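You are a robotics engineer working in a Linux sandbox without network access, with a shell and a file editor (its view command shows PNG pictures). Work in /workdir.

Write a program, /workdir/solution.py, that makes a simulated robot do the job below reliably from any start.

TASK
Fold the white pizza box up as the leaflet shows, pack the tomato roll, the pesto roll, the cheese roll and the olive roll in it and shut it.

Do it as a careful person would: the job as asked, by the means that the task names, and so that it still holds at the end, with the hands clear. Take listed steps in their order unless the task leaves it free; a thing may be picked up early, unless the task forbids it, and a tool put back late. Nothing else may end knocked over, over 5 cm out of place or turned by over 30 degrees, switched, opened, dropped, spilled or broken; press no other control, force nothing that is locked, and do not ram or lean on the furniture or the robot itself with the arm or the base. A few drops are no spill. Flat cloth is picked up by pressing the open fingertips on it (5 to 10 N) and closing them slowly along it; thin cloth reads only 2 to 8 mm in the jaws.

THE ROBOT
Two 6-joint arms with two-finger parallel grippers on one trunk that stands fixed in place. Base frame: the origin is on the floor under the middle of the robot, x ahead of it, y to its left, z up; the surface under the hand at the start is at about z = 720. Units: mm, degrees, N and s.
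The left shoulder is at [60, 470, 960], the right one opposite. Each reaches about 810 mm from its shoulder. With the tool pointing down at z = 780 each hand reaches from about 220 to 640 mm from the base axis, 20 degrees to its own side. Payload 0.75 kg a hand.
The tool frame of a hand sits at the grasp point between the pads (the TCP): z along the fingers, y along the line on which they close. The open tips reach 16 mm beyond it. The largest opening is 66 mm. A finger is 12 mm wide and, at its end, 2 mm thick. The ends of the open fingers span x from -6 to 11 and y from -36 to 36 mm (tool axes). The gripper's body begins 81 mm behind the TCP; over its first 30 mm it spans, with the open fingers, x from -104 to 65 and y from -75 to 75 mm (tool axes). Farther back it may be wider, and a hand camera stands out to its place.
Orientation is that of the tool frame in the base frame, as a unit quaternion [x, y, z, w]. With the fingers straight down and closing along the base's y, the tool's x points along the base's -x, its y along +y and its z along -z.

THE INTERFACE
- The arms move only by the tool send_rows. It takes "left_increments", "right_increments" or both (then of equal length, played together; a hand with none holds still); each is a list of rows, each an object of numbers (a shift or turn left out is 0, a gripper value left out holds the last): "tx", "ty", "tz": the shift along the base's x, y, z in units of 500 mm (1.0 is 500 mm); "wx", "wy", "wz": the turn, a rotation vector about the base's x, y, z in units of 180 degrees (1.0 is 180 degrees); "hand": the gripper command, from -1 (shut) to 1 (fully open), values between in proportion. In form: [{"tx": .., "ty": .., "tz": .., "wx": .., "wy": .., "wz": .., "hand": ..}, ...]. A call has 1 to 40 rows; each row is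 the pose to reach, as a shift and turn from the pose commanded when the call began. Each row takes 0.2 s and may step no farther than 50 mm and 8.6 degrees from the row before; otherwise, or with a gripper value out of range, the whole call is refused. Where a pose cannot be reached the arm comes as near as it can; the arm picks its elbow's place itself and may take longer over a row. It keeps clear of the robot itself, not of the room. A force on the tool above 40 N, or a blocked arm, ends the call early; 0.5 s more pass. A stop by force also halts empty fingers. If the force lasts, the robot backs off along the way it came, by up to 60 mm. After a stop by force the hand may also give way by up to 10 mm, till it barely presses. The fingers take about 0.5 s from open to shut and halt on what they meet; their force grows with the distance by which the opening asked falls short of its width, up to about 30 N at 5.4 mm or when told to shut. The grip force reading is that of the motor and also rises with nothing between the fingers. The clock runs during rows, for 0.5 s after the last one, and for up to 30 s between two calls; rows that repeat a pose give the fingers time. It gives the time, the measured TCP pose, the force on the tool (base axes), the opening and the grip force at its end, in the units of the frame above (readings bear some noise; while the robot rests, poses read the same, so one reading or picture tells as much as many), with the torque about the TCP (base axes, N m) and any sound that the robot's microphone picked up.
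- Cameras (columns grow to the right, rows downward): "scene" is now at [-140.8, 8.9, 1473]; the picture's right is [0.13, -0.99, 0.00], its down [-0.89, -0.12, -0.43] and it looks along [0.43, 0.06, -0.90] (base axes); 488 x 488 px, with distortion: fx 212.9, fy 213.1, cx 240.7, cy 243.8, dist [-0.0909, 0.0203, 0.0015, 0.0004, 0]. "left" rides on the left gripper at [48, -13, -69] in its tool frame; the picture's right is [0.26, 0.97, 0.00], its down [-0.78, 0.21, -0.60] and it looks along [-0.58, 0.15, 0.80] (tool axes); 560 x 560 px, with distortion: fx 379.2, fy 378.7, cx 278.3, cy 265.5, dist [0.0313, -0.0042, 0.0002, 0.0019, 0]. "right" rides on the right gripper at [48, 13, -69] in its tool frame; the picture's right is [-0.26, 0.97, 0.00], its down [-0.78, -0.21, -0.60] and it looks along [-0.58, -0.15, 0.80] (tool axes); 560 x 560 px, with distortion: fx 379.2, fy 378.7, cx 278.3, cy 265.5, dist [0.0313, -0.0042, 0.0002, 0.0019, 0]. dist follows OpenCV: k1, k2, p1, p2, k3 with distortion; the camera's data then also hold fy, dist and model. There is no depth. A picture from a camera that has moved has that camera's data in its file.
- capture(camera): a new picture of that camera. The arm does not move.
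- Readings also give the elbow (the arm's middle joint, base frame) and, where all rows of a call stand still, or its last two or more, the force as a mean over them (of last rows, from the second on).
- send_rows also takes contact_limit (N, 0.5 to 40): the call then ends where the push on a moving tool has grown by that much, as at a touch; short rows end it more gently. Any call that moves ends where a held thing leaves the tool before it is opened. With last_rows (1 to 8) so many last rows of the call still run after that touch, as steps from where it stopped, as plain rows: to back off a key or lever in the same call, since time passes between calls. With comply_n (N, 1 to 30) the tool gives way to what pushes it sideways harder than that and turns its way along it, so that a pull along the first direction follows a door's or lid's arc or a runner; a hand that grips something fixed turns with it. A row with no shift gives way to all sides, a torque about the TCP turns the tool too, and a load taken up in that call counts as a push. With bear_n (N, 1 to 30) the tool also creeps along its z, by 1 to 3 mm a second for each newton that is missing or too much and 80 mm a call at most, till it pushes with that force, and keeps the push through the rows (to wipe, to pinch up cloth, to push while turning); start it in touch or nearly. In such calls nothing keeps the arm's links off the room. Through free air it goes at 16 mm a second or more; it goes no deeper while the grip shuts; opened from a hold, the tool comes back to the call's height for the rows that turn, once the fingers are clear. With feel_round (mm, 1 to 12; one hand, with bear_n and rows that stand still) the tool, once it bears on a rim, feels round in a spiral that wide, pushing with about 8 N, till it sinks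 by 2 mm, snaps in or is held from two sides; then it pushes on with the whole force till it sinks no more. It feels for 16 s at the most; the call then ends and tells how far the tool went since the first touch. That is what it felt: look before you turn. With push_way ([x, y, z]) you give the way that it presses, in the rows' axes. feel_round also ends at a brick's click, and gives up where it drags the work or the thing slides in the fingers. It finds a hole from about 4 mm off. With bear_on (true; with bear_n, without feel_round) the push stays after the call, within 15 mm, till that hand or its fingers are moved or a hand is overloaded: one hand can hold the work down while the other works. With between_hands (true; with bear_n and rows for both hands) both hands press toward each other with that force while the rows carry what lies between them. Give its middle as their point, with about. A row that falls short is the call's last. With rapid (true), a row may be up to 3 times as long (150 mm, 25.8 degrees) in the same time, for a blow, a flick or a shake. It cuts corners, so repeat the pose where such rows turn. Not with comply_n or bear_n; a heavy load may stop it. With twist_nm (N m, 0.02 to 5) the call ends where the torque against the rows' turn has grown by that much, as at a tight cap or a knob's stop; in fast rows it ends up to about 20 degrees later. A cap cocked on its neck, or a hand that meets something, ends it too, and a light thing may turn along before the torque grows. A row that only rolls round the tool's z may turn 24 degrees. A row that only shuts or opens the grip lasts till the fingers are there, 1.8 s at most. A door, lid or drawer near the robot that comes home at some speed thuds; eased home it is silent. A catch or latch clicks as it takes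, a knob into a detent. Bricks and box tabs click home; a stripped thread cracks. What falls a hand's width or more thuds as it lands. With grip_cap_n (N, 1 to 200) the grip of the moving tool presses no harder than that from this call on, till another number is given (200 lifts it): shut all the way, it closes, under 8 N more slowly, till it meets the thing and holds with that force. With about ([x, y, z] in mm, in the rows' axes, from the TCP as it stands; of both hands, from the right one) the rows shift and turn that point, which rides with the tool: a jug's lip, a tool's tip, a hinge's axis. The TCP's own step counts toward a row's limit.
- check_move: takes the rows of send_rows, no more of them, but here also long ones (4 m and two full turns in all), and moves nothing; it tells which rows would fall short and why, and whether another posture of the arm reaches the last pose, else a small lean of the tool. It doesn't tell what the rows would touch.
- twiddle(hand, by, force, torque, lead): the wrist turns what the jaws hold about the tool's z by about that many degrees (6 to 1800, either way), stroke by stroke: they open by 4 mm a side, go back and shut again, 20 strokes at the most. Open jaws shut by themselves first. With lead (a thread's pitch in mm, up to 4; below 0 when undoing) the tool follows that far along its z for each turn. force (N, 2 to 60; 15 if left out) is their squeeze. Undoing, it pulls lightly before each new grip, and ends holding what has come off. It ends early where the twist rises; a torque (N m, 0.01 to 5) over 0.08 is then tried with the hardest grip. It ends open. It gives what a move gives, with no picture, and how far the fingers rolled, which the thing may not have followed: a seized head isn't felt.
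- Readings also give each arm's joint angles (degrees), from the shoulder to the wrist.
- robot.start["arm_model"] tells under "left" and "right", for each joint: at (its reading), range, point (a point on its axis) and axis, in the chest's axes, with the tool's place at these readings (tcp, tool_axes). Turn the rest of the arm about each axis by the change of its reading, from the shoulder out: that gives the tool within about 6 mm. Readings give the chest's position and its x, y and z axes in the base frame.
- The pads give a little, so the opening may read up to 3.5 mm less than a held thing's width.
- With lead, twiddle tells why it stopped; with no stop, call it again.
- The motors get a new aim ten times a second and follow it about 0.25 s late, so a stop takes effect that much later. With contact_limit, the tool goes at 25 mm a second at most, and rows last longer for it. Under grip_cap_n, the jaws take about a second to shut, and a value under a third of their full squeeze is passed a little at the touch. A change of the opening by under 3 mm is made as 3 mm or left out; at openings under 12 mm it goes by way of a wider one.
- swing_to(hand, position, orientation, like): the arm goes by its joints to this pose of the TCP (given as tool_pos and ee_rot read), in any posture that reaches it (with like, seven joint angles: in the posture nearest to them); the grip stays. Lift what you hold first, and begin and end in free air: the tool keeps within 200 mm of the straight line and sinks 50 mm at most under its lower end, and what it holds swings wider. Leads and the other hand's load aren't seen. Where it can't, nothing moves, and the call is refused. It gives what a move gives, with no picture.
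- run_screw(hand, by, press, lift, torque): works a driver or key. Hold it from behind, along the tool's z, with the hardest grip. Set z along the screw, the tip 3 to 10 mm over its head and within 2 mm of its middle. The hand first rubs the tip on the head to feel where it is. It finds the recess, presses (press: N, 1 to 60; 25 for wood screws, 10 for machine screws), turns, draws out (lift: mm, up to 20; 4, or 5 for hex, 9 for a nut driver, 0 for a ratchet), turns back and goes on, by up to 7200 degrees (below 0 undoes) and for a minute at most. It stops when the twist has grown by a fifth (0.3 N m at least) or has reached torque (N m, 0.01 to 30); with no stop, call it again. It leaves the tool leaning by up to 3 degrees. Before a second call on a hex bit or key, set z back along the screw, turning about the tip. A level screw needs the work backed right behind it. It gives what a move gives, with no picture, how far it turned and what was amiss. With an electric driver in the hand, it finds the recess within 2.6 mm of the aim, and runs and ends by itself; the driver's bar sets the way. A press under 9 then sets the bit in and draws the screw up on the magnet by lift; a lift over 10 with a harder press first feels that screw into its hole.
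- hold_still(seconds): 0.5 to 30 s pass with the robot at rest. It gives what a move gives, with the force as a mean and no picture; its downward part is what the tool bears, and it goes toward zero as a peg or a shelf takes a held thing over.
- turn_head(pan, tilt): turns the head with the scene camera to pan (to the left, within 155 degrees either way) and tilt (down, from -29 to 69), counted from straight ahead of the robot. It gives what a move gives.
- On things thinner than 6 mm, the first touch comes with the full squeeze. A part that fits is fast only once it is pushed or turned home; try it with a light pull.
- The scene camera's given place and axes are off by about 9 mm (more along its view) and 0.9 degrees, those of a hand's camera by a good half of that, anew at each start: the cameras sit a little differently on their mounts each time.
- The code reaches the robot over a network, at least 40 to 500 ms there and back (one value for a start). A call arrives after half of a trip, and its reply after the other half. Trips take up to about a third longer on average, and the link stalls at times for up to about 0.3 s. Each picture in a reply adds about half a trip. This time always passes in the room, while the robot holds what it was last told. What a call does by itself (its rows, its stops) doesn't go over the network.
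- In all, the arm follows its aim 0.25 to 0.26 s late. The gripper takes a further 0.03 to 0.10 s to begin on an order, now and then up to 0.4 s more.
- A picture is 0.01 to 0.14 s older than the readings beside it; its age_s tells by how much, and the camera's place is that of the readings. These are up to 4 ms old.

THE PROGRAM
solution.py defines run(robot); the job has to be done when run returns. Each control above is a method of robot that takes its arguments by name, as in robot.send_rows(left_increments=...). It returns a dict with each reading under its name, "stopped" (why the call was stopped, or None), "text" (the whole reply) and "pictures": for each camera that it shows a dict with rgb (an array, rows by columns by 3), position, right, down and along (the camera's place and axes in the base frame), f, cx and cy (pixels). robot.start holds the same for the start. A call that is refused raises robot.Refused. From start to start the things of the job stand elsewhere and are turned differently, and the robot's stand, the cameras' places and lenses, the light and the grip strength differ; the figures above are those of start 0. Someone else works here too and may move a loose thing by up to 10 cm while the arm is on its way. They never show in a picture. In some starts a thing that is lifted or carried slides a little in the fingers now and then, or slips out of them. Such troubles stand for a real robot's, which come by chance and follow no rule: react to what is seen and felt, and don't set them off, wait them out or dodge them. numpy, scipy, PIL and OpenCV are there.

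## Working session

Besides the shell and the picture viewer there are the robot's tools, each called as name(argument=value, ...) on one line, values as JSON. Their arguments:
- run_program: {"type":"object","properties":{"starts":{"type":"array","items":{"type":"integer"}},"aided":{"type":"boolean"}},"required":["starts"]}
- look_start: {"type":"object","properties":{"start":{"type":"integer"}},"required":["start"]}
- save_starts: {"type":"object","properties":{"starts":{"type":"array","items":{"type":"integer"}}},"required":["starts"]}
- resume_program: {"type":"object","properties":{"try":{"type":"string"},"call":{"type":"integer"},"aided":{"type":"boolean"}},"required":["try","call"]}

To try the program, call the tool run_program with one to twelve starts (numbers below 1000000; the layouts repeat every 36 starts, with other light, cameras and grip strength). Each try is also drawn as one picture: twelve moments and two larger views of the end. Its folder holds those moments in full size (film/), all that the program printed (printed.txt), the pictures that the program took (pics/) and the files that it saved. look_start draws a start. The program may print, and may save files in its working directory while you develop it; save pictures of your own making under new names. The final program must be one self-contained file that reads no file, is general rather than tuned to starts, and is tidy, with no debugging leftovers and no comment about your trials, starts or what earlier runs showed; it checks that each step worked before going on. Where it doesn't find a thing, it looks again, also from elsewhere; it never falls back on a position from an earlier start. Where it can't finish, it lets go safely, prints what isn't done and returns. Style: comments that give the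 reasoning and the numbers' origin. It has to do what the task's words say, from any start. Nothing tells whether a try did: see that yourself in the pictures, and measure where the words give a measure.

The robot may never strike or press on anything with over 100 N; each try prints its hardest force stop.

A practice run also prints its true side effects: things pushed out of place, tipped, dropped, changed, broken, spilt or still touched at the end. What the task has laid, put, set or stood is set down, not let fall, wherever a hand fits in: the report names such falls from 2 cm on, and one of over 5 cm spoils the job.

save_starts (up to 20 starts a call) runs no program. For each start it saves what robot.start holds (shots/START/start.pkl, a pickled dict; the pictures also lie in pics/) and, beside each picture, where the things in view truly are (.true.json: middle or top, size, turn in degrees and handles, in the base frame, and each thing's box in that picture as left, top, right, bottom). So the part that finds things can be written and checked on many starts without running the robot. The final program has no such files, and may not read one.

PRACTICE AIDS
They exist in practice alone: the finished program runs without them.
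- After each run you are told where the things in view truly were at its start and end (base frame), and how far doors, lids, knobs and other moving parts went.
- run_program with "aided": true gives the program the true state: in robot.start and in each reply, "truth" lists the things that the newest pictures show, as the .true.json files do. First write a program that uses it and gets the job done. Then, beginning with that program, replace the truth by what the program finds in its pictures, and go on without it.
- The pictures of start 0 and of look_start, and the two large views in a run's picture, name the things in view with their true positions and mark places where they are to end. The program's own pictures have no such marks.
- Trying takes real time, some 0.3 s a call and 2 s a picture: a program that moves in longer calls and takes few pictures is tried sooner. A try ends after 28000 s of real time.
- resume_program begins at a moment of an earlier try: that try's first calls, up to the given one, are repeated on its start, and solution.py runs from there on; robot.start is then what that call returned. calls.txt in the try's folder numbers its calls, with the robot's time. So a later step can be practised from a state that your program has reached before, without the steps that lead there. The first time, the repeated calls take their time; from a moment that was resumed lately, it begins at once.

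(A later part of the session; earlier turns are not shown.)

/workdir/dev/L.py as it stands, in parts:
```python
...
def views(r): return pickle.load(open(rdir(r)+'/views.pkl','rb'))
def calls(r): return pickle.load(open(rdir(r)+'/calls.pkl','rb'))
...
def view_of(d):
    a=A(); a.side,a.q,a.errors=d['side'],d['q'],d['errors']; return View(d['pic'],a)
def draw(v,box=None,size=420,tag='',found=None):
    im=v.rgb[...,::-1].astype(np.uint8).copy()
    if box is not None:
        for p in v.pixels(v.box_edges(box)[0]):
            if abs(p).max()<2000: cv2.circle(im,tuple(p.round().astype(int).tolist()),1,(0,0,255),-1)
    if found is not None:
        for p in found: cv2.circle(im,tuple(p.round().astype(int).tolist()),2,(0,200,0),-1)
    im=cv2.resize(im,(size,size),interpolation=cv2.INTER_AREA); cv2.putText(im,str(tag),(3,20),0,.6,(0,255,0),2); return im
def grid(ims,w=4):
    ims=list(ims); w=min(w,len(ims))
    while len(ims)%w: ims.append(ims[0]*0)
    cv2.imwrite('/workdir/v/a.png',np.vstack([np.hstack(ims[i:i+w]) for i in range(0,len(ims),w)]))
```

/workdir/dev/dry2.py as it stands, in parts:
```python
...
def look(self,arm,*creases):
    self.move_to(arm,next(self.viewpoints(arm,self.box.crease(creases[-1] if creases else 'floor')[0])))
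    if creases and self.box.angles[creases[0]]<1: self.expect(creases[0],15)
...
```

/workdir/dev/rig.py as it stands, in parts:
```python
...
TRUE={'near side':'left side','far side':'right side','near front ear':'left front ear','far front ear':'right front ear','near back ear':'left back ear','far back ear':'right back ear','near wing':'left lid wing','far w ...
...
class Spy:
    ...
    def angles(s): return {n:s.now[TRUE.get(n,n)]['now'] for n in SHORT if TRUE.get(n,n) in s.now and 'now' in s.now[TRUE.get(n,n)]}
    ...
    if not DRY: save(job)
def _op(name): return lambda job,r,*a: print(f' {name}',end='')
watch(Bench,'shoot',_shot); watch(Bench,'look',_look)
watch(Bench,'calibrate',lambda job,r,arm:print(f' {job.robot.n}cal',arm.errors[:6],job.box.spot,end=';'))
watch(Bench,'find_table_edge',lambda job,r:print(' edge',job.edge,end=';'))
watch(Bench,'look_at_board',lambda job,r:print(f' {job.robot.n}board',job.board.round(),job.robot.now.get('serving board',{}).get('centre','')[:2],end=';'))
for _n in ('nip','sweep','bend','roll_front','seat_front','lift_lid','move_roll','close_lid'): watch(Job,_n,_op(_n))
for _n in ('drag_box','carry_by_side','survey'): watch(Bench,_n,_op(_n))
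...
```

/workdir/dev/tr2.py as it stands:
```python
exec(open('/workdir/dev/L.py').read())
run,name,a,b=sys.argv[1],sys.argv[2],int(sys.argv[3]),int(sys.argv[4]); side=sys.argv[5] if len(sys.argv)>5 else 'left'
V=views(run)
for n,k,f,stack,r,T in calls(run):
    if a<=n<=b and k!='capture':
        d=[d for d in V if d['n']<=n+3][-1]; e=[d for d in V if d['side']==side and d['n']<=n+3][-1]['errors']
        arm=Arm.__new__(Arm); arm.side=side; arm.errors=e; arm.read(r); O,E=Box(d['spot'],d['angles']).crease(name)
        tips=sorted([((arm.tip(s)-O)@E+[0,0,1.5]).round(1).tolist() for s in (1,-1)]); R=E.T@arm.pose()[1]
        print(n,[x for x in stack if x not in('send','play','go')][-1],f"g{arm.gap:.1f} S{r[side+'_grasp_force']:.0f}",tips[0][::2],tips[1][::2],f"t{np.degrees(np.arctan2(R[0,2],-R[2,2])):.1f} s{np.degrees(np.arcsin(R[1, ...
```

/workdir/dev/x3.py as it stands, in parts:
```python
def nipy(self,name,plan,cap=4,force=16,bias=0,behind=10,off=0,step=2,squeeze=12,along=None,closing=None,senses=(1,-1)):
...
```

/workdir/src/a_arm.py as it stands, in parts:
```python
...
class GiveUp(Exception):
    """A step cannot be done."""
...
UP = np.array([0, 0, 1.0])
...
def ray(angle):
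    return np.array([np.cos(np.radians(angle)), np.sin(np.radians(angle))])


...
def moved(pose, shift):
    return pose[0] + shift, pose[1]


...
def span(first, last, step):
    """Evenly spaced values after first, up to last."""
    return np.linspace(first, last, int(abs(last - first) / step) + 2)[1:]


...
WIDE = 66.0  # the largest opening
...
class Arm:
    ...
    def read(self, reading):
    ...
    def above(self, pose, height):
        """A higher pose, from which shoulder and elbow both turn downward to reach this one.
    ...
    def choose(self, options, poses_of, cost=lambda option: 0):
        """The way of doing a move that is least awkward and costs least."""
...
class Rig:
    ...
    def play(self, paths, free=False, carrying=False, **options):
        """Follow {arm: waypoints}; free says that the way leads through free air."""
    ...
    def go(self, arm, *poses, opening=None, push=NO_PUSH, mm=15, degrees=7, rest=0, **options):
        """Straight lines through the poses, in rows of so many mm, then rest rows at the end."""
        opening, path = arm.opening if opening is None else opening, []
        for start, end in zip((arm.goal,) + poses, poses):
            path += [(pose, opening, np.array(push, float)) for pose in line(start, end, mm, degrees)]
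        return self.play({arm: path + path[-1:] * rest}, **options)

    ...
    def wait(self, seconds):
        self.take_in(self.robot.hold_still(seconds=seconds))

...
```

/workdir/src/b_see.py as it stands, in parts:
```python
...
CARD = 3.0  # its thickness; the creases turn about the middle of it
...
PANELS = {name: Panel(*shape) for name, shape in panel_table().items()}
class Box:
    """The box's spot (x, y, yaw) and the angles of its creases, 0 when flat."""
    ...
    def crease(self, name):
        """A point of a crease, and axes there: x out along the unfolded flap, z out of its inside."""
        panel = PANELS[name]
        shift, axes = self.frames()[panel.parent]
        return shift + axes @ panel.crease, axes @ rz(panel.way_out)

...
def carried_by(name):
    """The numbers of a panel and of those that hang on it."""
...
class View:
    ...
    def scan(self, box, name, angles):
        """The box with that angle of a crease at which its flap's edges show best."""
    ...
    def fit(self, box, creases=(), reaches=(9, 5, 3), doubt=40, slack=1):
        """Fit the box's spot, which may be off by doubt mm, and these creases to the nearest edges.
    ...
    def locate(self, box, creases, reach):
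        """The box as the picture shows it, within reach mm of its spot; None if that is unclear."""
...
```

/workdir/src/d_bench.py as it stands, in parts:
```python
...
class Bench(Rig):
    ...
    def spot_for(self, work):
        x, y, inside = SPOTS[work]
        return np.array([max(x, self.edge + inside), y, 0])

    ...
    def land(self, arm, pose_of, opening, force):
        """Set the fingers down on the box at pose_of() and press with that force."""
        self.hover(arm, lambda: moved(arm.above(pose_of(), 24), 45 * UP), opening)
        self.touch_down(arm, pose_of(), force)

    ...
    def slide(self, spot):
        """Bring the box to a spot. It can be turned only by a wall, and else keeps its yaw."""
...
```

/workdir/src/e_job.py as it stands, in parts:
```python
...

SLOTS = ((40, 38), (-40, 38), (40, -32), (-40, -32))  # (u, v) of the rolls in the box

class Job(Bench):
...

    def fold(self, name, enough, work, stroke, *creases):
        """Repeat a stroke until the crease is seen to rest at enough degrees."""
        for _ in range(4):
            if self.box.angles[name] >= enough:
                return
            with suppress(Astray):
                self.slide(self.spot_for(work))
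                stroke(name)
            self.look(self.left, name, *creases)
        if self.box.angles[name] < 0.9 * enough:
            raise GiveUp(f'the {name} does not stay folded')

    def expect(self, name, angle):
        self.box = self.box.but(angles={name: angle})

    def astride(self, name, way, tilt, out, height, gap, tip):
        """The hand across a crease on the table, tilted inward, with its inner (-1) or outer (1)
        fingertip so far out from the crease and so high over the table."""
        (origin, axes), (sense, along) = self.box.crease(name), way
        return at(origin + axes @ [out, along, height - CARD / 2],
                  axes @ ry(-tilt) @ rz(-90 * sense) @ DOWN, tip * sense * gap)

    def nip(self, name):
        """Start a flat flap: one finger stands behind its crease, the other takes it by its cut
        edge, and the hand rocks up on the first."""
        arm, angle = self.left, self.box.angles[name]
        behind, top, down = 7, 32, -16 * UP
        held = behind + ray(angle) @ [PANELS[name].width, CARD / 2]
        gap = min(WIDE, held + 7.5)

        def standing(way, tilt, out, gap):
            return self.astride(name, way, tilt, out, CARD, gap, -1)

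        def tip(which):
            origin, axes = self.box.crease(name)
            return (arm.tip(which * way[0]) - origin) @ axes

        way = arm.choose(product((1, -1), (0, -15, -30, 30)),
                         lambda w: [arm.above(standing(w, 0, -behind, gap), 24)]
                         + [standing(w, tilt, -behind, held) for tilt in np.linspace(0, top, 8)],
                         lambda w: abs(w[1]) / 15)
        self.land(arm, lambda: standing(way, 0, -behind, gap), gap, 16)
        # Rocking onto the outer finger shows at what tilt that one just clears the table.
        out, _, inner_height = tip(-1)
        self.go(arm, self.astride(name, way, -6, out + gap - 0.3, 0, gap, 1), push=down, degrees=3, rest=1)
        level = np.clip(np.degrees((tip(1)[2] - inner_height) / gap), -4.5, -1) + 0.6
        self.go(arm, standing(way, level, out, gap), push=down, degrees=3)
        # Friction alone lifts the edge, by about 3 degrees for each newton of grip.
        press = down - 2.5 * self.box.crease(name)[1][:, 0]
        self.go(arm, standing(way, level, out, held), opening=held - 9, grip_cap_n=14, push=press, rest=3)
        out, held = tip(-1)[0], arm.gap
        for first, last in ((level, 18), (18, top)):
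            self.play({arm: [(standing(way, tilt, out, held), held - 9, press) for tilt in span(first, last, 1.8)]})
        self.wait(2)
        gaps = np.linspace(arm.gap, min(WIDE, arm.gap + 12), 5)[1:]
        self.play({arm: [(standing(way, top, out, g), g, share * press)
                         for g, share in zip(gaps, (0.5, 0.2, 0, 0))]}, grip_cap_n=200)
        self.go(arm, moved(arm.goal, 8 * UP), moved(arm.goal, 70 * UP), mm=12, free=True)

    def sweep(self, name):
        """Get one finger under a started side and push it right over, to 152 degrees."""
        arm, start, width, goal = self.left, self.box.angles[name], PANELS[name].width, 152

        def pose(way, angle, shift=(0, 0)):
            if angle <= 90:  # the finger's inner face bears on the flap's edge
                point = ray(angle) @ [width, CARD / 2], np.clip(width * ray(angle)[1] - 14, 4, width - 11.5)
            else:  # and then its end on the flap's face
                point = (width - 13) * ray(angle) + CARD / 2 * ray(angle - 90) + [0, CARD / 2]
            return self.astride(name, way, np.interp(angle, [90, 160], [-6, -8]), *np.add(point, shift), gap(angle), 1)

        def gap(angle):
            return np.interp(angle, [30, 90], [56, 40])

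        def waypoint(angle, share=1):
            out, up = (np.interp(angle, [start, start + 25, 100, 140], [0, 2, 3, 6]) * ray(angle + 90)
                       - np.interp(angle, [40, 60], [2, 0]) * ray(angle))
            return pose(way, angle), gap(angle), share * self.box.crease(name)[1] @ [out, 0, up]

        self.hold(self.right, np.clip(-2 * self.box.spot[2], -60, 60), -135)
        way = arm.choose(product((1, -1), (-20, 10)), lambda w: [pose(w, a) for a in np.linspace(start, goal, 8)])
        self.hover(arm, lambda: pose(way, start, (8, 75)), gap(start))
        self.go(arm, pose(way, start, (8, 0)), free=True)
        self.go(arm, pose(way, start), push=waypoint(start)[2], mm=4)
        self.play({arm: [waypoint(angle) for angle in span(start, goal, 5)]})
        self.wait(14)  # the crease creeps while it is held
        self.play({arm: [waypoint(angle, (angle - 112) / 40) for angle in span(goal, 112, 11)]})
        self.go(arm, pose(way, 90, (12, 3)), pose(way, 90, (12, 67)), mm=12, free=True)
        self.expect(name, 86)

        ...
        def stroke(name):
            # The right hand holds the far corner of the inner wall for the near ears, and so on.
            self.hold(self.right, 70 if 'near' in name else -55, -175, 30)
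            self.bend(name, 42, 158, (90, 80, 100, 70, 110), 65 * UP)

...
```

resume_program(try="069_start111", call=122, aided=true)

```text
start 111: the program ran to its end; ended at 326 s after 84 calls; force stops 0; side effects: none; picture: runs/072_start111/film.png
truly, at the start (base frame, mm): white pizza box middle [356.0, 199.0, 721.0], turned -27.0 degrees; tomato roll middle [274.0, -241.0, 742.0], turned 101.0 degrees; white pizza box inside top [357.0, 200.0, 723.0], turned -27.0 degrees; pesto roll middle [292.0, -329.0, 742.0], turned -179.0 degrees; cheese roll middle [368.0, -223.0, 742.0], turned -99.0 degrees; olive roll middle [386.0, -311.0, 742.0], turned -19.0 degrees; white pizza box right front ear middle [412.0, 35.0, 721.0], turned to -0.0 degrees (shut 90.0, open 0.0); white pizza box wall top middle [288.0, 67.0, 721.0], turned to -0.0 degrees (shut 90.0, open 0.0); white pizza box inner wall middle [275.0, 42.0, 721.0], turned to -0.0 degrees (shut 90.0, open 0.0); serving board middle [330.0, -276.0, 726.0], turned 101.0 degrees; white pizza box front wall middle [301.0, 93.0, 721.0], turned to -0.0 degrees (shut 90.0, open 0.0); white pizza box right side middle [467.0, 142.0, 721.0], turned to 0.0 degrees (shut 90.0, open 0.0); teal gym shorts middle [659.0, -324.0, 754.0], its own corners (two of the hem, then the upper outer ends) [[613.0, -314.0, 721.0], [622.0, -443.0, 721.0], [726.0, -442.0, 725.0], [752.0, -294.0, 722.0]], the middle of its top edge [679.0, -400.0, 721.0], 18% lying open; white pizza box left side middle [245.0, 256.0, 721.0], turned to 0.0 degrees (shut 90.0, open 0.0); white pizza box right back ear middle [521.0, 248.0, 721.0], turned to 0.0 degrees (shut 90.0, open 0.0); white pizza box back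 wall middle [411.0, 305.0, 721.0], turned to -0.0 degrees (shut 90.0, open 0.0)
truly, at the end (base frame, mm): white pizza box middle [451.0, 239.0, 722.0], turned -6.0 degrees; tomato roll middle [274.0, -241.0, 742.0], turned 101.0 degrees; white pizza box inside top [451.0, 241.0, 723.0], turned -6.0 degrees; pesto roll middle [292.0, -329.0, 742.0], turned -179.0 degrees; cheese roll middle [368.0, -223.0, 742.0], turned -99.0 degrees; olive roll middle [386.0, -311.0, 742.0], turned -19.0 degrees; white pizza box left lid wing middle [362.0, 488.0, 722.0], turned to 0.0 degrees (shut 90.0, open 0.0); white pizza box left back ear middle [340.0, 371.0, 722.0], turned to 0.0 degrees (shut 90.0, open 0.0); white pizza box lid middle [476.0, 472.0, 721.0], turned to 0.0 degrees (shut 90.0, open 0.0); white pizza box back wall middle [464.0, 359.0, 721.0], turned to -0.0 degrees (shut 90.0, open 0.0); white pizza box lid flap middle [487.0, 582.0, 722.0], turned to 0.0 degrees (shut 90.0, open 0.0); serving board middle [330.0, -276.0, 726.0], turned 101.0 degrees; white pizza box left side middle [327.0, 252.0, 722.0], turned to 0.2 degrees (shut 90.0, open 0.0); white pizza box right lid wing middle [590.0, 464.0, 722.0], turned to 0.0 degrees (shut 90.0, open 0.0); white pizza box right back ear middle [587.0, 345.0, 722.0], turned to 0.0 degrees (shut 90.0, open 0.0); teal gym shorts middle [659.0, -324.0, 754.0], its own corners (two of the hem, then the upper outer ends) [[613.0, -314.0, 721.0], [622.0, -443.0, 721.0], [726.0, -442.0, 725.0], [752.0, -294.0, 722.0]], the middle of its top edge [679.0, -400.0, 721.0], 18% lying open
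truly, parts that move: white pizza box right front ear turns from 90 (shut) to 0 (open) degrees: -0 at the start, -0 to -0 on the way, 0 at the end; white pizza box wall top turns from 90 (shut) to 0 (open) degrees: -0 at the start, -0 to -0 on the way, -0 at the end; white pizza box inner wall turns from 90 (shut) to 0 (open) degrees: -0 at the start, -0 to -0 on the way, 0 at the end; white pizza box front wall turns from 90 (shut) to 0 (open) degrees: -0 at the start, -0 to 0.1 on the way, 0.1 at the end; white pizza box right side turns from 90 (shut) to 0 (open) degrees: 0 at the start, 0 to 0 on the way, 0 at the end; white pizza box left side turns from 90 (shut) to 0 (open) degrees: 0 at the start, 0 to 15.4 on the way, 0.2 at the end; white pizza box right back ear turns from 90 (shut) to 0 (open) degrees: 0 at the start, 0 to 0 on the way, 0 at the end; white pizza box back wall turns from 90 (shut) to 0 (open) degrees: -0 at the start, -0 to -0 on the way, -0 at the end

122 way(-1, 0) cap8 f16 off-0.3 out-9.9 in1.9 table-1.0 t-5.5 lev-2.6 [0.1 d-0.7 g58.2 S9]z1.9,-0.6 x50.8 [5.1 d-0.7 g58.2 S7] [10.1 d-0.7 g58.0 S6] [11.8 d-0.7 g57.9 S7] [13.5 d-0.2 g57.9 S6] [0.0 d12.3 g50.1 S0] rest0.0
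138 way(-1, 0) cap8 f16 off-0.6 out-8.9 in1.9 table-1.4 t-5.5 lev-2.8 [0.1 d-0.8 g54.5 S8]z1.9,-0.7 x50.4 [5.3 d-0.9 g54.3 S7] [9.7 d-0.8 g54.2 S7] [11.5 d-0.8 g54.1 S7] [13.3 d-0.6 g54.1 S7] [0.1 d12.2 g51.0 S0] rest0.1
154 way(-1, 0) cap8 f16 off-0.9 out-8.9 in1.9 table-1.0 t-5.6 lev-2.5 [0.1 d-1.1 g51.9 S8]z1.6,-1.0 x50.0 [5.1 d-0.9 g51.7 S7] [8.9 d-0.9 g51.6 S7] [10.9 d-0.8 g51.6 S7] [13.1 d-0.8 g51.4 S6] [14.5 d-0.4 g51.4 S6] [0.1 d13.2 g48.2 S0] rest0.1
171 way(-1, 0) cap8 f24 off-0.6 out-9.8 in1.6 table-1.2 t-5.5 lev-2.5 [0.1 d-1.1 g55.4 S8]z1.6,-1.0 x50.7 [4.9 d-1.0 g55.2 S7] [9.1 d-1.0 g55.1 S6] [11.2 d-0.7 g55.0 S6] [13.2 d-0.7 g54.9 S6] [0.1 d11.2 g48.5 S0] rest0.1
187 way(-1, 0) cap8 f24 off-0.6 out-8.9 in1.9 table-1.2 t-5.3 lev-2.7 [0.1 d-1.2 g56.3 S8]z1.7,-1.1 x51.0 [5.2 d-1.1 g56.0 S7] [9.3 d-1.4 g55.8 S6] [11.4 d-1.0 g55.6 S6] [13.2 d-1.3 g55.6 S6] [15.4 d-1.2 g55.5 S5] [0.2 d12.3 g51.4 S0] rest0.2
== <lambda> ck204 t321 [451.0, 239.0] y-6 
END [451.0, 239.0] y-6
```

```bash
cd /workdir && cp dev/nipy.py dev/x3.py; cat >> dev/x3.py <<'E'
def exp(j):
    T=[2,8,12,15,18,21,24,28,32]
    for c,kw in ((12,dict(off=-.6,force=22,bias=3)),(16,dict(off=-.6,force=22,bias=3)),(22,dict(off=-.6,force=24,bias=5))):
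        j.nipy('near side',[(2,8)]+[(t,c) for t in T],cap=8,behind=12,squeeze=14,**kw)
        if j.box.angles['near side']>3: break
E
X=x3 dev/mk - 069_start111 122
```

```text
(no output)
```

resume_program(try="069_start111", call=122, aided=true)

```text
start 111: the program ran to its end; ended at 248 s after 20 calls; force stops 0; side effects: none; picture: runs/073_start111/film.png
truly, at the start (base frame, mm): white pizza box middle [356.0, 199.0, 721.0], turned -27.0 degrees; tomato roll middle [274.0, -241.0, 742.0], turned 101.0 degrees; white pizza box inside top [357.0, 200.0, 723.0], turned -27.0 degrees; pesto roll middle [292.0, -329.0, 742.0], turned -179.0 degrees; cheese roll middle [368.0, -223.0, 742.0], turned -99.0 degrees; olive roll middle [386.0, -311.0, 742.0], turned -19.0 degrees; white pizza box right front ear middle [412.0, 35.0, 721.0], turned to -0.0 degrees (shut 90.0, open 0.0); white pizza box wall top middle [288.0, 67.0, 721.0], turned to -0.0 degrees (shut 90.0, open 0.0); white pizza box inner wall middle [275.0, 42.0, 721.0], turned to -0.0 degrees (shut 90.0, open 0.0); serving board middle [330.0, -276.0, 726.0], turned 101.0 degrees; white pizza box front wall middle [301.0, 93.0, 721.0], turned to -0.0 degrees (shut 90.0, open 0.0); white pizza box right side middle [467.0, 142.0, 721.0], turned to 0.0 degrees (shut 90.0, open 0.0); teal gym shorts middle [659.0, -324.0, 754.0], its own corners (two of the hem, then the upper outer ends) [[613.0, -314.0, 721.0], [622.0, -443.0, 721.0], [726.0, -442.0, 725.0], [752.0, -294.0, 722.0]], the middle of its top edge [679.0, -400.0, 721.0], 18% lying open; white pizza box left side middle [245.0, 256.0, 721.0], turned to 0.0 degrees (shut 90.0, open 0.0); white pizza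 box right back ear middle [521.0, 248.0, 721.0], turned to 0.0 degrees (shut 90.0, open 0.0); white pizza box back wall middle [411.0, 305.0, 721.0], turned to -0.0 degrees (shut 90.0, open 0.0)
truly, at the end (base frame, mm): white pizza box middle [447.0, 242.0, 722.0], turned -6.0 degrees; tomato roll middle [274.0, -241.0, 742.0], turned 101.0 degrees; white pizza box inside top [447.0, 243.0, 723.0], turned -6.0 degrees; pesto roll middle [292.0, -329.0, 742.0], turned -179.0 degrees; cheese roll middle [368.0, -223.0, 742.0], turned -99.0 degrees; olive roll middle [386.0, -311.0, 742.0], turned -19.0 degrees; white pizza box left lid wing middle [359.0, 491.0, 722.0], turned to 0.0 degrees (shut 90.0, open 0.0); white pizza box left back ear middle [337.0, 374.0, 724.0], turned to 0.0 degrees (shut 90.0, open 0.0); white pizza box lid middle [473.0, 474.0, 721.0], turned to -0.0 degrees (shut 90.0, open 0.0); white pizza box back wall middle [460.0, 361.0, 722.0], turned to 0.0 degrees (shut 90.0, open 0.0); white pizza box lid flap middle [485.0, 584.0, 721.0], turned to 0.0 degrees (shut 90.0, open 0.0); serving board middle [330.0, -276.0, 726.0], turned 101.0 degrees; white pizza box left side middle [323.0, 255.0, 724.0], turned to 6.3 degrees (shut 90.0, open 0.0); white pizza box right lid wing middle [587.0, 465.0, 722.0], turned to 0.0 degrees (shut 90.0, open 0.0); white pizza box right back ear middle [584.0, 346.0, 722.0], turned to 0.0 degrees (shut 90.0, open 0.0); teal gym shorts middle [659.0, -324.0, 754.0], its own corners (two of the hem, then the upper outer ends) [[613.0, -314.0, 721.0], [622.0, -443.0, 721.0], [726.0, -442.0, 725.0], [752.0, -294.0, 722.0]], the middle of its top edge [679.0, -400.0, 721.0], 18% lying open
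truly, parts that move: white pizza box right front ear turns from 90 (shut) to 0 (open) degrees: -0 at the start, -0 to -0 on the way, 0 at the end; white pizza box wall top turns from 90 (shut) to 0 (open) degrees: -0 at the start, -0 to -0 on the way, -0 at the end; white pizza box inner wall turns from 90 (shut) to 0 (open) degrees: -0 at the start, -0 to -0 on the way, 0 at the end; white pizza box front wall turns from 90 (shut) to 0 (open) degrees: -0 at the start, -0 to 0.1 on the way, 0.1 at the end; white pizza box right side turns from 90 (shut) to 0 (open) degrees: 0 at the start, 0 to 0 on the way, 0 at the end; white pizza box left side turns from 90 (shut) to 0 (open) degrees: 0 at the start, 0 to 23.5 on the way, 6.3 at the end; white pizza box right back ear turns from 90 (shut) to 0 (open) degrees: 0 at the start, 0 to 0 on the way, 0 at the end; white pizza box back wall turns from 90 (shut) to 0 (open) degrees: -0 at the start, -0 to -0 on the way, 0 at the end

122 way(-1, 0) cap8 f22 off-0.6 out-12.1 in1.7 table-1.1 t-5.4 lev-2.4 [0.0 d-1.0 g60.1 S6]z1.8,-1.0 x50.9 [5.2 d-1.0 g59.7 S8] [5.3 d-1.0 g59.5 S10] [12.3 d-1.0 g59.1 S10] [16.8 d-1.0 g58.9 S10] [20.0 d-1.3 g58.8 S10] [23.5 d-1.3 g58.4 S11] [6.3 d12.4 g48.1 S0] rest6.3
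== <lambda> ck140 t243 [447.0, 242.0] y-6 NS6
END [447.0, 242.0] y-6 NS6
```

```bash
cd /workdir && python3 - <<'E'
s=open('src/e_job.py').read()
a=s.index("    def fold(self"); b=s.index("    def expect(self")
s=s[:a]+'''    def fold(self, name, enough, work, stroke, *creases):
        """Repeat a stroke until the crease is seen to rest at enough degrees."""
        for self.attempt in range(8):
            if self.box.angles[name] >= enough * (1 - 0.015 * self.attempt):
                return
            with suppress(Astray):
                self.slide(self.spot_for(work))
                stroke(name)
            self.look(self.left, name, *creases)
        if self.box.angles[name] < 0.85 * enough:
            raise GiveUp(f'the {name} does not stay folded')

'''+s[b:]
a=s.index("    def nip(self"); b=s.index("    def sweep(self")
s=s[:a]+'''    def nip(self, name):
        """Start a flat flap: one finger stands behind its crease, the other takes it by its cut
        edge, and the hand rocks up on the first."""
        arm, angle, top = self.left, self.box.angles[name], 28
        # Both fingers hold by friction alone, so a repeat tries another balance between them.
        behind, sink, force, grip = NIPS[self.attempt % len(NIPS)]
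        held, down = behind + ray(angle) @ [PANELS[name].width, CARD / 2], -force * UP
        gap, shut = min(WIDE, held + 7.5), held - behind - 5

        def standing(way, tilt, out, gap):
            return self.astride(name, way, tilt, out, CARD, gap, -1)

        def tip(which):
            origin, axes = self.box.crease(name)
            return (arm.tip(which * way[0]) - origin) @ axes

        def rock(first, last, cap):
            path = [(standing(way, tilt, out, held), shut, press) for tilt in span(first, last, 1.8)]
            self.play({arm: path + path[-1:]}, grip_cap_n=cap)

        way = arm.choose(product((1, -1), (0, -15, -30, 30)),
                         lambda w: [arm.above(standing(w, 0, -behind, gap), 24)]
                         + [standing(w, tilt, -behind, held) for tilt in np.linspace(0, top, 8)],
                         lambda w: abs(w[1]) / 15)
        self.land(arm, lambda: standing(way, 0, -behind, gap), gap, force)
        # Rocking onto the outer finger shows at what tilt both of them bear. The rounded tip
        # gets a full hold on the cut edge only if it goes right down to the table.
        out, _, inner_height = tip(-1)
        self.go(arm, self.astride(name, way, -6, out + gap - 0.3, 0, gap, 1), push=down, degrees=3, rest=1)
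        level = np.clip(np.degrees((tip(1)[2] - inner_height) / gap), -4.5, -1) - (sink if angle < 4 else -0.6)
        self.go(arm, standing(way, level, out, gap), push=down, degrees=3)
        self.go(arm, standing(way, level, out, held), opening=shut, grip_cap_n=8, push=down, rest=4)
        out, held, press = tip(-1)[0], arm.gap, down - 3 * self.box.crease(name)[1][:, 0]
        # The hard grip comes only when the inner finger bears the whole push.
        rock(level, 2, 8)
        rock(2, 2, grip)
        rock(2, top, grip)
        self.wait(2)
        gaps = np.linspace(arm.gap, min(WIDE, arm.gap + 12), 5)[1:]
        self.play({arm: [(standing(way, top, out, g), g, share * press)
                         for g, share in zip(gaps, (0.5, 0.2, 0, 0))]}, grip_cap_n=200)
        self.go(arm, moved(arm.goal, 8 * UP), moved(arm.goal, 70 * UP), mm=12, free=True)

'''+s[b:]
s=s.replace("""SLOTS = ((40, 38)""","""# To start a flap: mm behind its crease, degrees of tilt onto the table, push and grip in N.
NIPS = ((9, 0.6, 20, 16), (9, 0.9, 22, 19), (6, 0.3, 17, 13))
SLOTS = ((40, 38)""")
s=s.replace("np.clip(-2 * self.box.spot[2], -60, 60), -135)","np.clip(-2 * self.box.spot[2], -60, 8), -135)")
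open('src/e_job.py','w').write(s)
s=open('dev/rig.py').read()
s=s.replace("""def _op(name): return lambda job,r,*a: print(f' {name}',end='')""","""def _op(name):
    def f(job,r,*a):
        s=job.robot; F=[np.linalg.norm(c[4][h+'_contact_force']) for c in s.calls[-14:] if name in c[3] for h in ('left','right')]
        m=[c[5].get(TRUE.get(a[0],a[0]),[0])[0] or 0 for c in s.calls[-9:]] if a and isinstance(a[0],str) else []
        print(f' {name}'+(f'(F{max(F):.0f}'+(f' max{max(m):.0f}' if m else '')+')' if F else ''),end='')
    return f""")
open('dev/rig.py','w').write(s)
E
(seq 0 35 | xargs -P2 -I{} sh -c 'python3 dev/dry2.py {} 2>&1 | grep -E "FAILED|WARN" | sed "s/^/{}: /"' > /tmp/dry.out 2>&1 &) ; dev/mk start_inner_wall 064_start111 37; cat dev/dry2.py | head -20
```

```text
"""Kinematic dry run of the new program: vision is replaced by the expected outcome."""
import sys,pickle,os,json,glob
sys.path.insert(0,'/workdir/dev')
from dry import Mock
s=sys.argv[1]; st=pickle.load(open(f'/workdir/shots/{s}/start.pkl','rb'))
T={t['name']:t for f in glob.glob(f'/workdir/shots/{s}/pics/*.true.json') for t in json.load(open(f))['things']}
os.makedirs('/tmp/dry',exist_ok=True); os.chdir('/tmp/dry')
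exec(compile(open('/workdir/solution.py').read(),'solution','exec'))
RESUME=LAST=None; VERBOSE=False
ROLLPOS=[np.array(T[k+' roll']['centre'],float) for k in ROLLS]; PACKED=[]
def cal(self,arm):
    if arm is self.left: b=T['white pizza box']; self.box=Box(np.add([*b['centre'][:2],b['yaw']],eval(os.environ.get('OFF','0'))))
    n=0
    for p in islice(self.viewpoints(arm,place(self.box.spot,[0,-20,0])),7): self.move_to(arm,p); n+=1
    if n<7: print('DRY WARN few views',arm.side,n)
Bench.calibrate=cal
Bench.find_table_edge=lambda self:setattr(self,'edge',int(os.environ.get('EDGE') or {0:290,5:298,14:298,20:298,26:302,29:286,33:286,19:342,21:338,34:342}.get(int(s),242)))
def look(self,arm,*creases):
    self.move_to(arm,next(self.viewpoints(arm,self.box.crease(creases[-1] if creases else 'floor')[0])))
    if creases and self.box.angles[creases[0]]<1: self.expect(creases[0],15)
```

resume_program(try="064_start111", call=37, aided=true)

```text
start 111: the program ran to its end; ended at 87 s after 11 calls; force stops 0; side effects: none; picture: runs/074_start111/film.png
truly, at the start (base frame, mm): white pizza box middle [356.0, 199.0, 721.0], turned -27.0 degrees; tomato roll middle [274.0, -241.0, 742.0], turned 101.0 degrees; white pizza box inside top [357.0, 200.0, 723.0], turned -27.0 degrees; pesto roll middle [292.0, -329.0, 742.0], turned -179.0 degrees; cheese roll middle [368.0, -223.0, 742.0], turned -99.0 degrees; olive roll middle [386.0, -311.0, 742.0], turned -19.0 degrees; white pizza box right front ear middle [412.0, 35.0, 721.0], turned to -0.0 degrees (shut 90.0, open 0.0); white pizza box wall top middle [288.0, 67.0, 721.0], turned to -0.0 degrees (shut 90.0, open 0.0); white pizza box inner wall middle [275.0, 42.0, 721.0], turned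 to -0.0 degrees (shut 90.0, open 0.0); serving board middle [330.0, -276.0, 726.0], turned 101.0 degrees; white pizza box front wall middle [301.0, 93.0, 721.0], turned to -0.0 degrees (shut 90.0, open 0.0); white pizza box right side middle [467.0, 142.0, 721.0], turned to 0.0 degrees (shut 90.0, open 0.0); teal gym shorts middle [659.0, -324.0, 754.0], its own corners (two of the hem, then the upper outer ends) [[613.0, -314.0, 721.0], [622.0, -443.0, 721.0], [726.0, -442.0, 725.0], [752.0, -294.0, 722.0]], the middle of its top edge [679.0, -400.0, 721.0], 18% lying open; white pizza box left side middle [245.0, 256.0, 721.0], turned to 0.0 degrees (shut 90.0, open 0.0); white pizza box right back ear middle [521.0, 248.0, 721.0], turned to 0.0 degrees (shut 90.0, open 0.0); white pizza box back wall middle [411.0, 305.0, 721.0], turned to -0.0 degrees (shut 90.0, open 0.0)
truly, at the end (base frame, mm): white pizza box middle [384.0, 219.0, 722.0], turned -27.0 degrees; tomato roll middle [274.0, -241.0, 742.0], turned 101.0 degrees; white pizza box inside top [385.0, 220.0, 723.0], turned -27.0 degrees; pesto roll middle [292.0, -329.0, 742.0], turned -179.0 degrees; cheese roll middle [368.0, -223.0, 742.0], turned -99.0 degrees; olive roll middle [386.0, -311.0, 742.0], turned -19.0 degrees; white pizza box back wall middle [438.0, 326.0, 721.0], turned to -0.0 degrees (shut 90.0, open 0.0); white pizza box right side middle [496.0, 163.0, 722.0], turned to 0.0 degrees (shut 90.0, open 0.0); white pizza box right back ear middle [549.0, 269.0, 722.0], turned to 0.0 degrees (shut 90.0, open 0.0); white pizza box left side middle [273.0, 275.0, 722.0], turned to 0.0 degrees (shut 90.0, open 0.0); white pizza box left back ear middle [327.0, 381.0, 722.0], turned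 to 0.0 degrees (shut 90.0, open 0.0); white pizza box front wall middle [330.0, 112.0, 722.0], turned to 0.0 degrees (shut 90.0, open 0.0); white pizza box lid middle [489.0, 428.0, 721.0], turned to 0.0 degrees (shut 90.0, open 0.0); white pizza box wall top middle [317.0, 86.0, 722.0], turned to -0.0 degrees (shut 90.0, open 0.0); white pizza box right front ear middle [442.0, 56.0, 722.0], turned to 0.0 degrees (shut 90.0, open 0.0); white pizza box left front ear middle [219.0, 168.0, 722.0], turned to 0.0 degrees (shut 90.0, open 0.0)
truly, parts that move: white pizza box right front ear turns from 90 (shut) to 0 (open) degrees: -0 at the start, -0 to -0 on the way, 0 at the end; white pizza box wall top turns from 90 (shut) to 0 (open) degrees: -0 at the start, -0 to -0 on the way, -0 at the end; white pizza box inner wall turns from 90 (shut) to 0 (open) degrees: -0 at the start, -0 to -0 on the way, -0 at the end; white pizza box front wall turns from 90 (shut) to 0 (open) degrees: -0 at the start, -0 to -0 on the way, 0 at the end; white pizza box right side turns from 90 (shut) to 0 (open) degrees: 0 at the start, 0 to 0 on the way, 0 at the end; white pizza box left side turns from 90 (shut) to 0 (open) degrees: 0 at the start, 0 to 0 on the way, 0 at the end; white pizza box right back ear turns from 90 (shut) to 0 (open) degrees: 0 at the start, 0 to 0 on the way, 0 at the end; white pizza box back wall turns from 90 (shut) to 0 (open) degrees: -0 at the start, -0 to -0 on the way, -0 at the end
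 39lookl [-10  -5   0];
FAILED 48 KeyError('left_contact_force') ['raise_sides:1301', 'fold:1162', 'slide:1040', 'g:1652', 'f:1662'] [384.0, 219.0] y-27
```

```bash
cd /workdir && pkill -f xargs; pkill -f dry2; sed -i "s/for c in s.calls\[-14:\] if name in c\[3\] for h/for c in s.calls[-14:] if name in c[3] and 'left_contact_force' in c[4] for h/" dev/rig.py && sed -i "s#open('/workdir/solution.py')#open(os.environ.get('SOL','/workdir/solution.py'))#" dev/dry2.py && cat > dev/dryall <<'E'
#!/bin/bash
cd /workdir; cat src/*.py dev/rig.py > /tmp/sol_dry.py
seq 0 35 | SOL=/tmp/sol_dry.py xargs -P${P:-1} -I{} sh -c 'python3 dev/dry2.py {} 2>&1 | grep -E "FAILED|WARN|Error" | sed "s/^/{}: /"' > /tmp/dry.out 2>&1; echo done >> /tmp/dry.out
E
chmod +x dev/dryall; (dev/dryall >/dev/null 2>&1 &); dev/mk start_inner_wall 064_start111 37
```

```text
(no output)
```

resume_program(try="064_start111", call=37, aided=true)

```text
start 111: the program ran to its end; ended at 539 s after 246 calls; force stops 1, the hardest at 40 N; side effects: none; picture: runs/075_start111/film.png
truly, at the start (base frame, mm): white pizza box middle [356.0, 199.0, 721.0], turned -27.0 degrees; tomato roll middle [274.0, -241.0, 742.0], turned 101.0 degrees; white pizza box inside top [357.0, 200.0, 723.0], turned -27.0 degrees; pesto roll middle [292.0, -329.0, 742.0], turned -179.0 degrees; cheese roll middle [368.0, -223.0, 742.0], turned -99.0 degrees; olive roll middle [386.0, -311.0, 742.0], turned -19.0 degrees; white pizza box right front ear middle [412.0, 35.0, 721.0], turned to -0.0 degrees (shut 90.0, open 0.0); white pizza box wall top middle [288.0, 67.0, 721.0], turned to -0.0 degrees (shut 90.0, open 0.0); white pizza box inner wall middle [275.0, 42.0, 721.0], turned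 to -0.0 degrees (shut 90.0, open 0.0); serving board middle [330.0, -276.0, 726.0], turned 101.0 degrees; white pizza box front wall middle [301.0, 93.0, 721.0], turned to -0.0 degrees (shut 90.0, open 0.0); white pizza box right side middle [467.0, 142.0, 721.0], turned to 0.0 degrees (shut 90.0, open 0.0); teal gym shorts middle [659.0, -324.0, 754.0], its own corners (two of the hem, then the upper outer ends) [[613.0, -314.0, 721.0], [622.0, -443.0, 721.0], [726.0, -442.0, 725.0], [752.0, -294.0, 722.0]], the middle of its top edge [679.0, -400.0, 721.0], 18% lying open; white pizza box left side middle [245.0, 256.0, 721.0], turned to 0.0 degrees (shut 90.0, open 0.0); white pizza box right back ear middle [521.0, 248.0, 721.0], turned to 0.0 degrees (shut 90.0, open 0.0); white pizza box back wall middle [411.0, 305.0, 721.0], turned to -0.0 degrees (shut 90.0, open 0.0)
truly, at the end (base frame, mm): white pizza box middle [460.0, 234.0, 722.0], turned -2.0 degrees; tomato roll middle [274.0, -241.0, 742.0], turned 101.0 degrees; white pizza box inside top [460.0, 236.0, 723.0], turned -2.0 degrees; pesto roll middle [292.0, -329.0, 742.0], turned -179.0 degrees; cheese roll middle [368.0, -223.0, 742.0], turned -99.0 degrees; olive roll middle [386.0, -311.0, 742.0], turned -19.0 degrees; white pizza box left back ear middle [363.0, 357.0, 747.0], turned to -0.5 degrees (shut 90.0, open 0.0); white pizza box left lid wing middle [354.0, 476.0, 722.0], turned to 0.2 degrees (shut 90.0, open 0.0); white pizza box lid middle [468.0, 469.0, 721.0], turned to 0.0 degrees (shut 90.0, open 0.0); white pizza box lid flap middle [472.0, 578.0, 722.0], turned to 0.0 degrees (shut 90.0, open 0.0); white pizza box back wall middle [464.0, 354.0, 722.0], turned to -0.0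 degrees (shut 90.0, open 0.0); serving board middle [330.0, -276.0, 726.0], turned 101.0 degrees; white pizza box left side middle [359.0, 238.0, 747.0], turned to 85.0 degrees (shut 90.0, open 0.0); white pizza box right back ear middle [566.0, 350.0, 747.0], turned to -0.7 degrees (shut 90.0, open 0.0); white pizza box right lid wing middle [583.0, 468.0, 722.0], turned to 0.0 degrees (shut 90.0, open 0.0); white pizza box right side middle [562.0, 231.0, 747.0], turned to 84.0 degrees (shut 90.0, open 0.0)
truly, parts that move: white pizza box right front ear turns from 90 (shut) to 0 (open) degrees: -0 at the start, -10.8 to -0 on the way, -0.6 at the end; white pizza box wall top turns from 90 (shut) to 0 (open) degrees: -0 at the start, -0 to 1 on the way, -0 at the end; white pizza box inner wall turns from 90 (shut) to 0 (open) degrees: -0 at the start, -0 to -0 on the way, 0 at the end; white pizza box front wall turns from 90 (shut) to 0 (open) degrees: -0 at the start, -0 to 2 on the way, -0 at the end; white pizza box right side turns from 90 (shut) to 0 (open) degrees: 0 at the start, 0 to 141.2 on the way, 84 at the end; white pizza box left side turns from 90 (shut) to 0 (open) degrees: 0 at the start, 0 to 142.6 on the way, 85 at the end; white pizza box right back ear turns from 90 (shut) to 0 (open) degrees: 0 at the start, -11 to 0 on the way, -0.7 at the end; white pizza box back wall turns from 90 (shut) to 0 (open) degrees: -0 at the start, -2.2 to 0.1 on the way, -0 at the end
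 39lookl [-10  -5   0]; drag_box(F18) 50lookl [-9 -5  0];  ! 62 ['nip', 'rock'] stopped in row 5 (left hand): the force on the tool passed i []
 nip(F35 max4) 67lookl [-10  -6   0] FS-0/0; drag_box(F18) 78lookl [-10  -6   0]; nip(F37 max10) 95lookl [-10  -6   0] FS8/10; drag_box(F21) 106lookl [-10  -5   0]; nip(F32 max36) 123lookl [-9 -6  0] FS13/16; drag_box(F22) 134lookl [-10  -5  -1]; sweep(F28 max141) 150lookl [-9 -7  0] FS86/84; carry_by_side(F23) 162lookl [-10  -6   0]; nip(F29 max7) 179lookl [-9 -4  0] NS7/7; nip(F33 max29) 196lookl [-10  -5   0] NS9/10; carry_by_side(F30) 206lookl [-10  -5   0]; nip(F34 max39) 223lookl [-10  -4   0] NS16/17; sweep(F20 max82) 239lookl [-9 -4  0] NS45/45; carry_by_side(F27) 250lookl [-11  -4   0]; sweep(F24 max143) survey(F13) survey(F13)
FAILED 283 GiveUp('the near side is not to be seen') ['raise_sides:1302', 'fold:1164', 'g:1652', 'look:958'] [460.0, 234.0] y-2 FS84 FBE-1 NS85
```

```bash
cd /workdir && cat /tmp/dry.out; python3 - <<'E'
exec(open('/workdir/dev/L.py').read())
V=views('075:111'); ims=[]
for d in V:
    if d['n']>262:
        v=view_of(d); box=Box(d['spot'],d['angles']); b=v.locate(box,('near side',),20)
        t=Box(d['spot'],d['angles']); f,_,(found,sought)=v.fit(v.scan(v.fit(t)[0],'near side',range(-8,121,4)),('near side',))
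        k=carried_by('near side')
        print(d['n'],d['why'][-2:],d['spot'],b and b.angles['near side'],f.spot,round(f.angles['near side']),found[k].sum(),sought[k].sum(),found.sum(),sought.sum())
        ims.append(draw(v,f,400,d['n']))
grid(ims[:6],3)
E
python3 dev/tr2.py 075:111 'near side' 224 238
```

```text
3: FAILED 318 GiveUp('the right hand cannot reach [ 255. -234.  754.]') ['pack:1530', 'mr:31', 'g:1652', 'move_roll:1496', 'choose:316'] 
26:  survey(F1)DRY WARN few views right 6
done
266 ['look', 'views'] [445.1 231.7  -0.3] None [451.1 232.9  -1.9] 56 0 0 93 103
268 ['look', 'views'] [445.1 231.7  -0.3] None [457.5 230.9  -1.4] 84 0 0 71 82
270 ['look', 'views'] [445.1 231.7  -0.3] None [452.8 232.   -1.6] 60 0 0 114 121
276 ['look', 'views'] [471.1 231.8  -1.5] None [480.8 228.1  -2.3] 98 35 81 62 221
278 ['look', 'views'] [471.1 231.8  -1.5] None [471.1 230.3  -1.5] 62 53 71 82 136
280 ['look', 'views'] [471.1 231.8  -1.5] None [471.3 226.7  -1.4] 122 34 77 88 258
224 travel g66.0 S0 [110.0, 193.8] [152.1, 193.9] t3.8 s-3.0 [-9. 10.  0.] 17.1 [460.0, 236.0]
226 touch_down g66.0 S0 [110.0, 193.8] [152.1, 193.9] t3.8 s-3.0 [-9. 10.  1.] 17.1 [460.0, 236.0]
227 touch_down g66.0 S0 [110.0, 193.8] [152.1, 193.9] t3.8 s-3.0 [-9. 10.  0.] 17.1 [460.0, 236.0]
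228 touch_down g66.0 S0 [109.7, 193.8] [152.3, 193.9] t3.8 s-3.1 [-9. 10.  1.] 17.1 [460.0, 237.0]
229 touch_down g66.0 S0 [109.7, 193.8] [152.3, 193.9] t3.8 s-3.1 [-9. 10.  1.] 17.1 [460.0, 237.0]
230 travel g56.0 S0 [3.4, 84.8] [59.1, 79.0] t-6.0 s0.2 [ 8. -7.  4.] 17.1 [460.0, 237.0]
232 sweep g56.0 S0 [2.7, 9.8] [58.4, 4.1] t-5.9 s0.0 [1. 0. 6.] 17.1 [460.0, 237.0]
233 sweep g56.2 S0 [-8.4, 10.6] [47.5, 4.5] t-6.2 s0.3 [10. -8.  4.] 17.1 [460.0, 237.0]
234 sweep g41.5 S3 [-69.0, 21.7] [-27.8, 16.5] t-7.1 s-0.2 [ 17. -10.   6.] 81.8 [489.0, 231.0]
235 wait g41.3 S2 [-69.3, 21.3] [-28.3, 16.1] t-7.1 s-0.3 [17. -9.  6.] 80.8 [490.0, 231.0]
236 sweep g40.7 S1 [-53.6, 41.2] [-13.2, 36.5] t-6.7 s-0.2 [-10.   7. -10.] 66.7 [490.0, 231.0]
237 sweep g40.6 S0 [-26.1, 107.7] [14.2, 103.4] t-6.0 s0.3 [ 0. -1. -9.] 45.1 [490.0, 231.0]
238 travel g66.0 S0 [105.0, 193.0] [147.0, 192.8] t3.6 s-3.2 [-10.  10.  -2.] 45.1 [490.0, 231.0]
```

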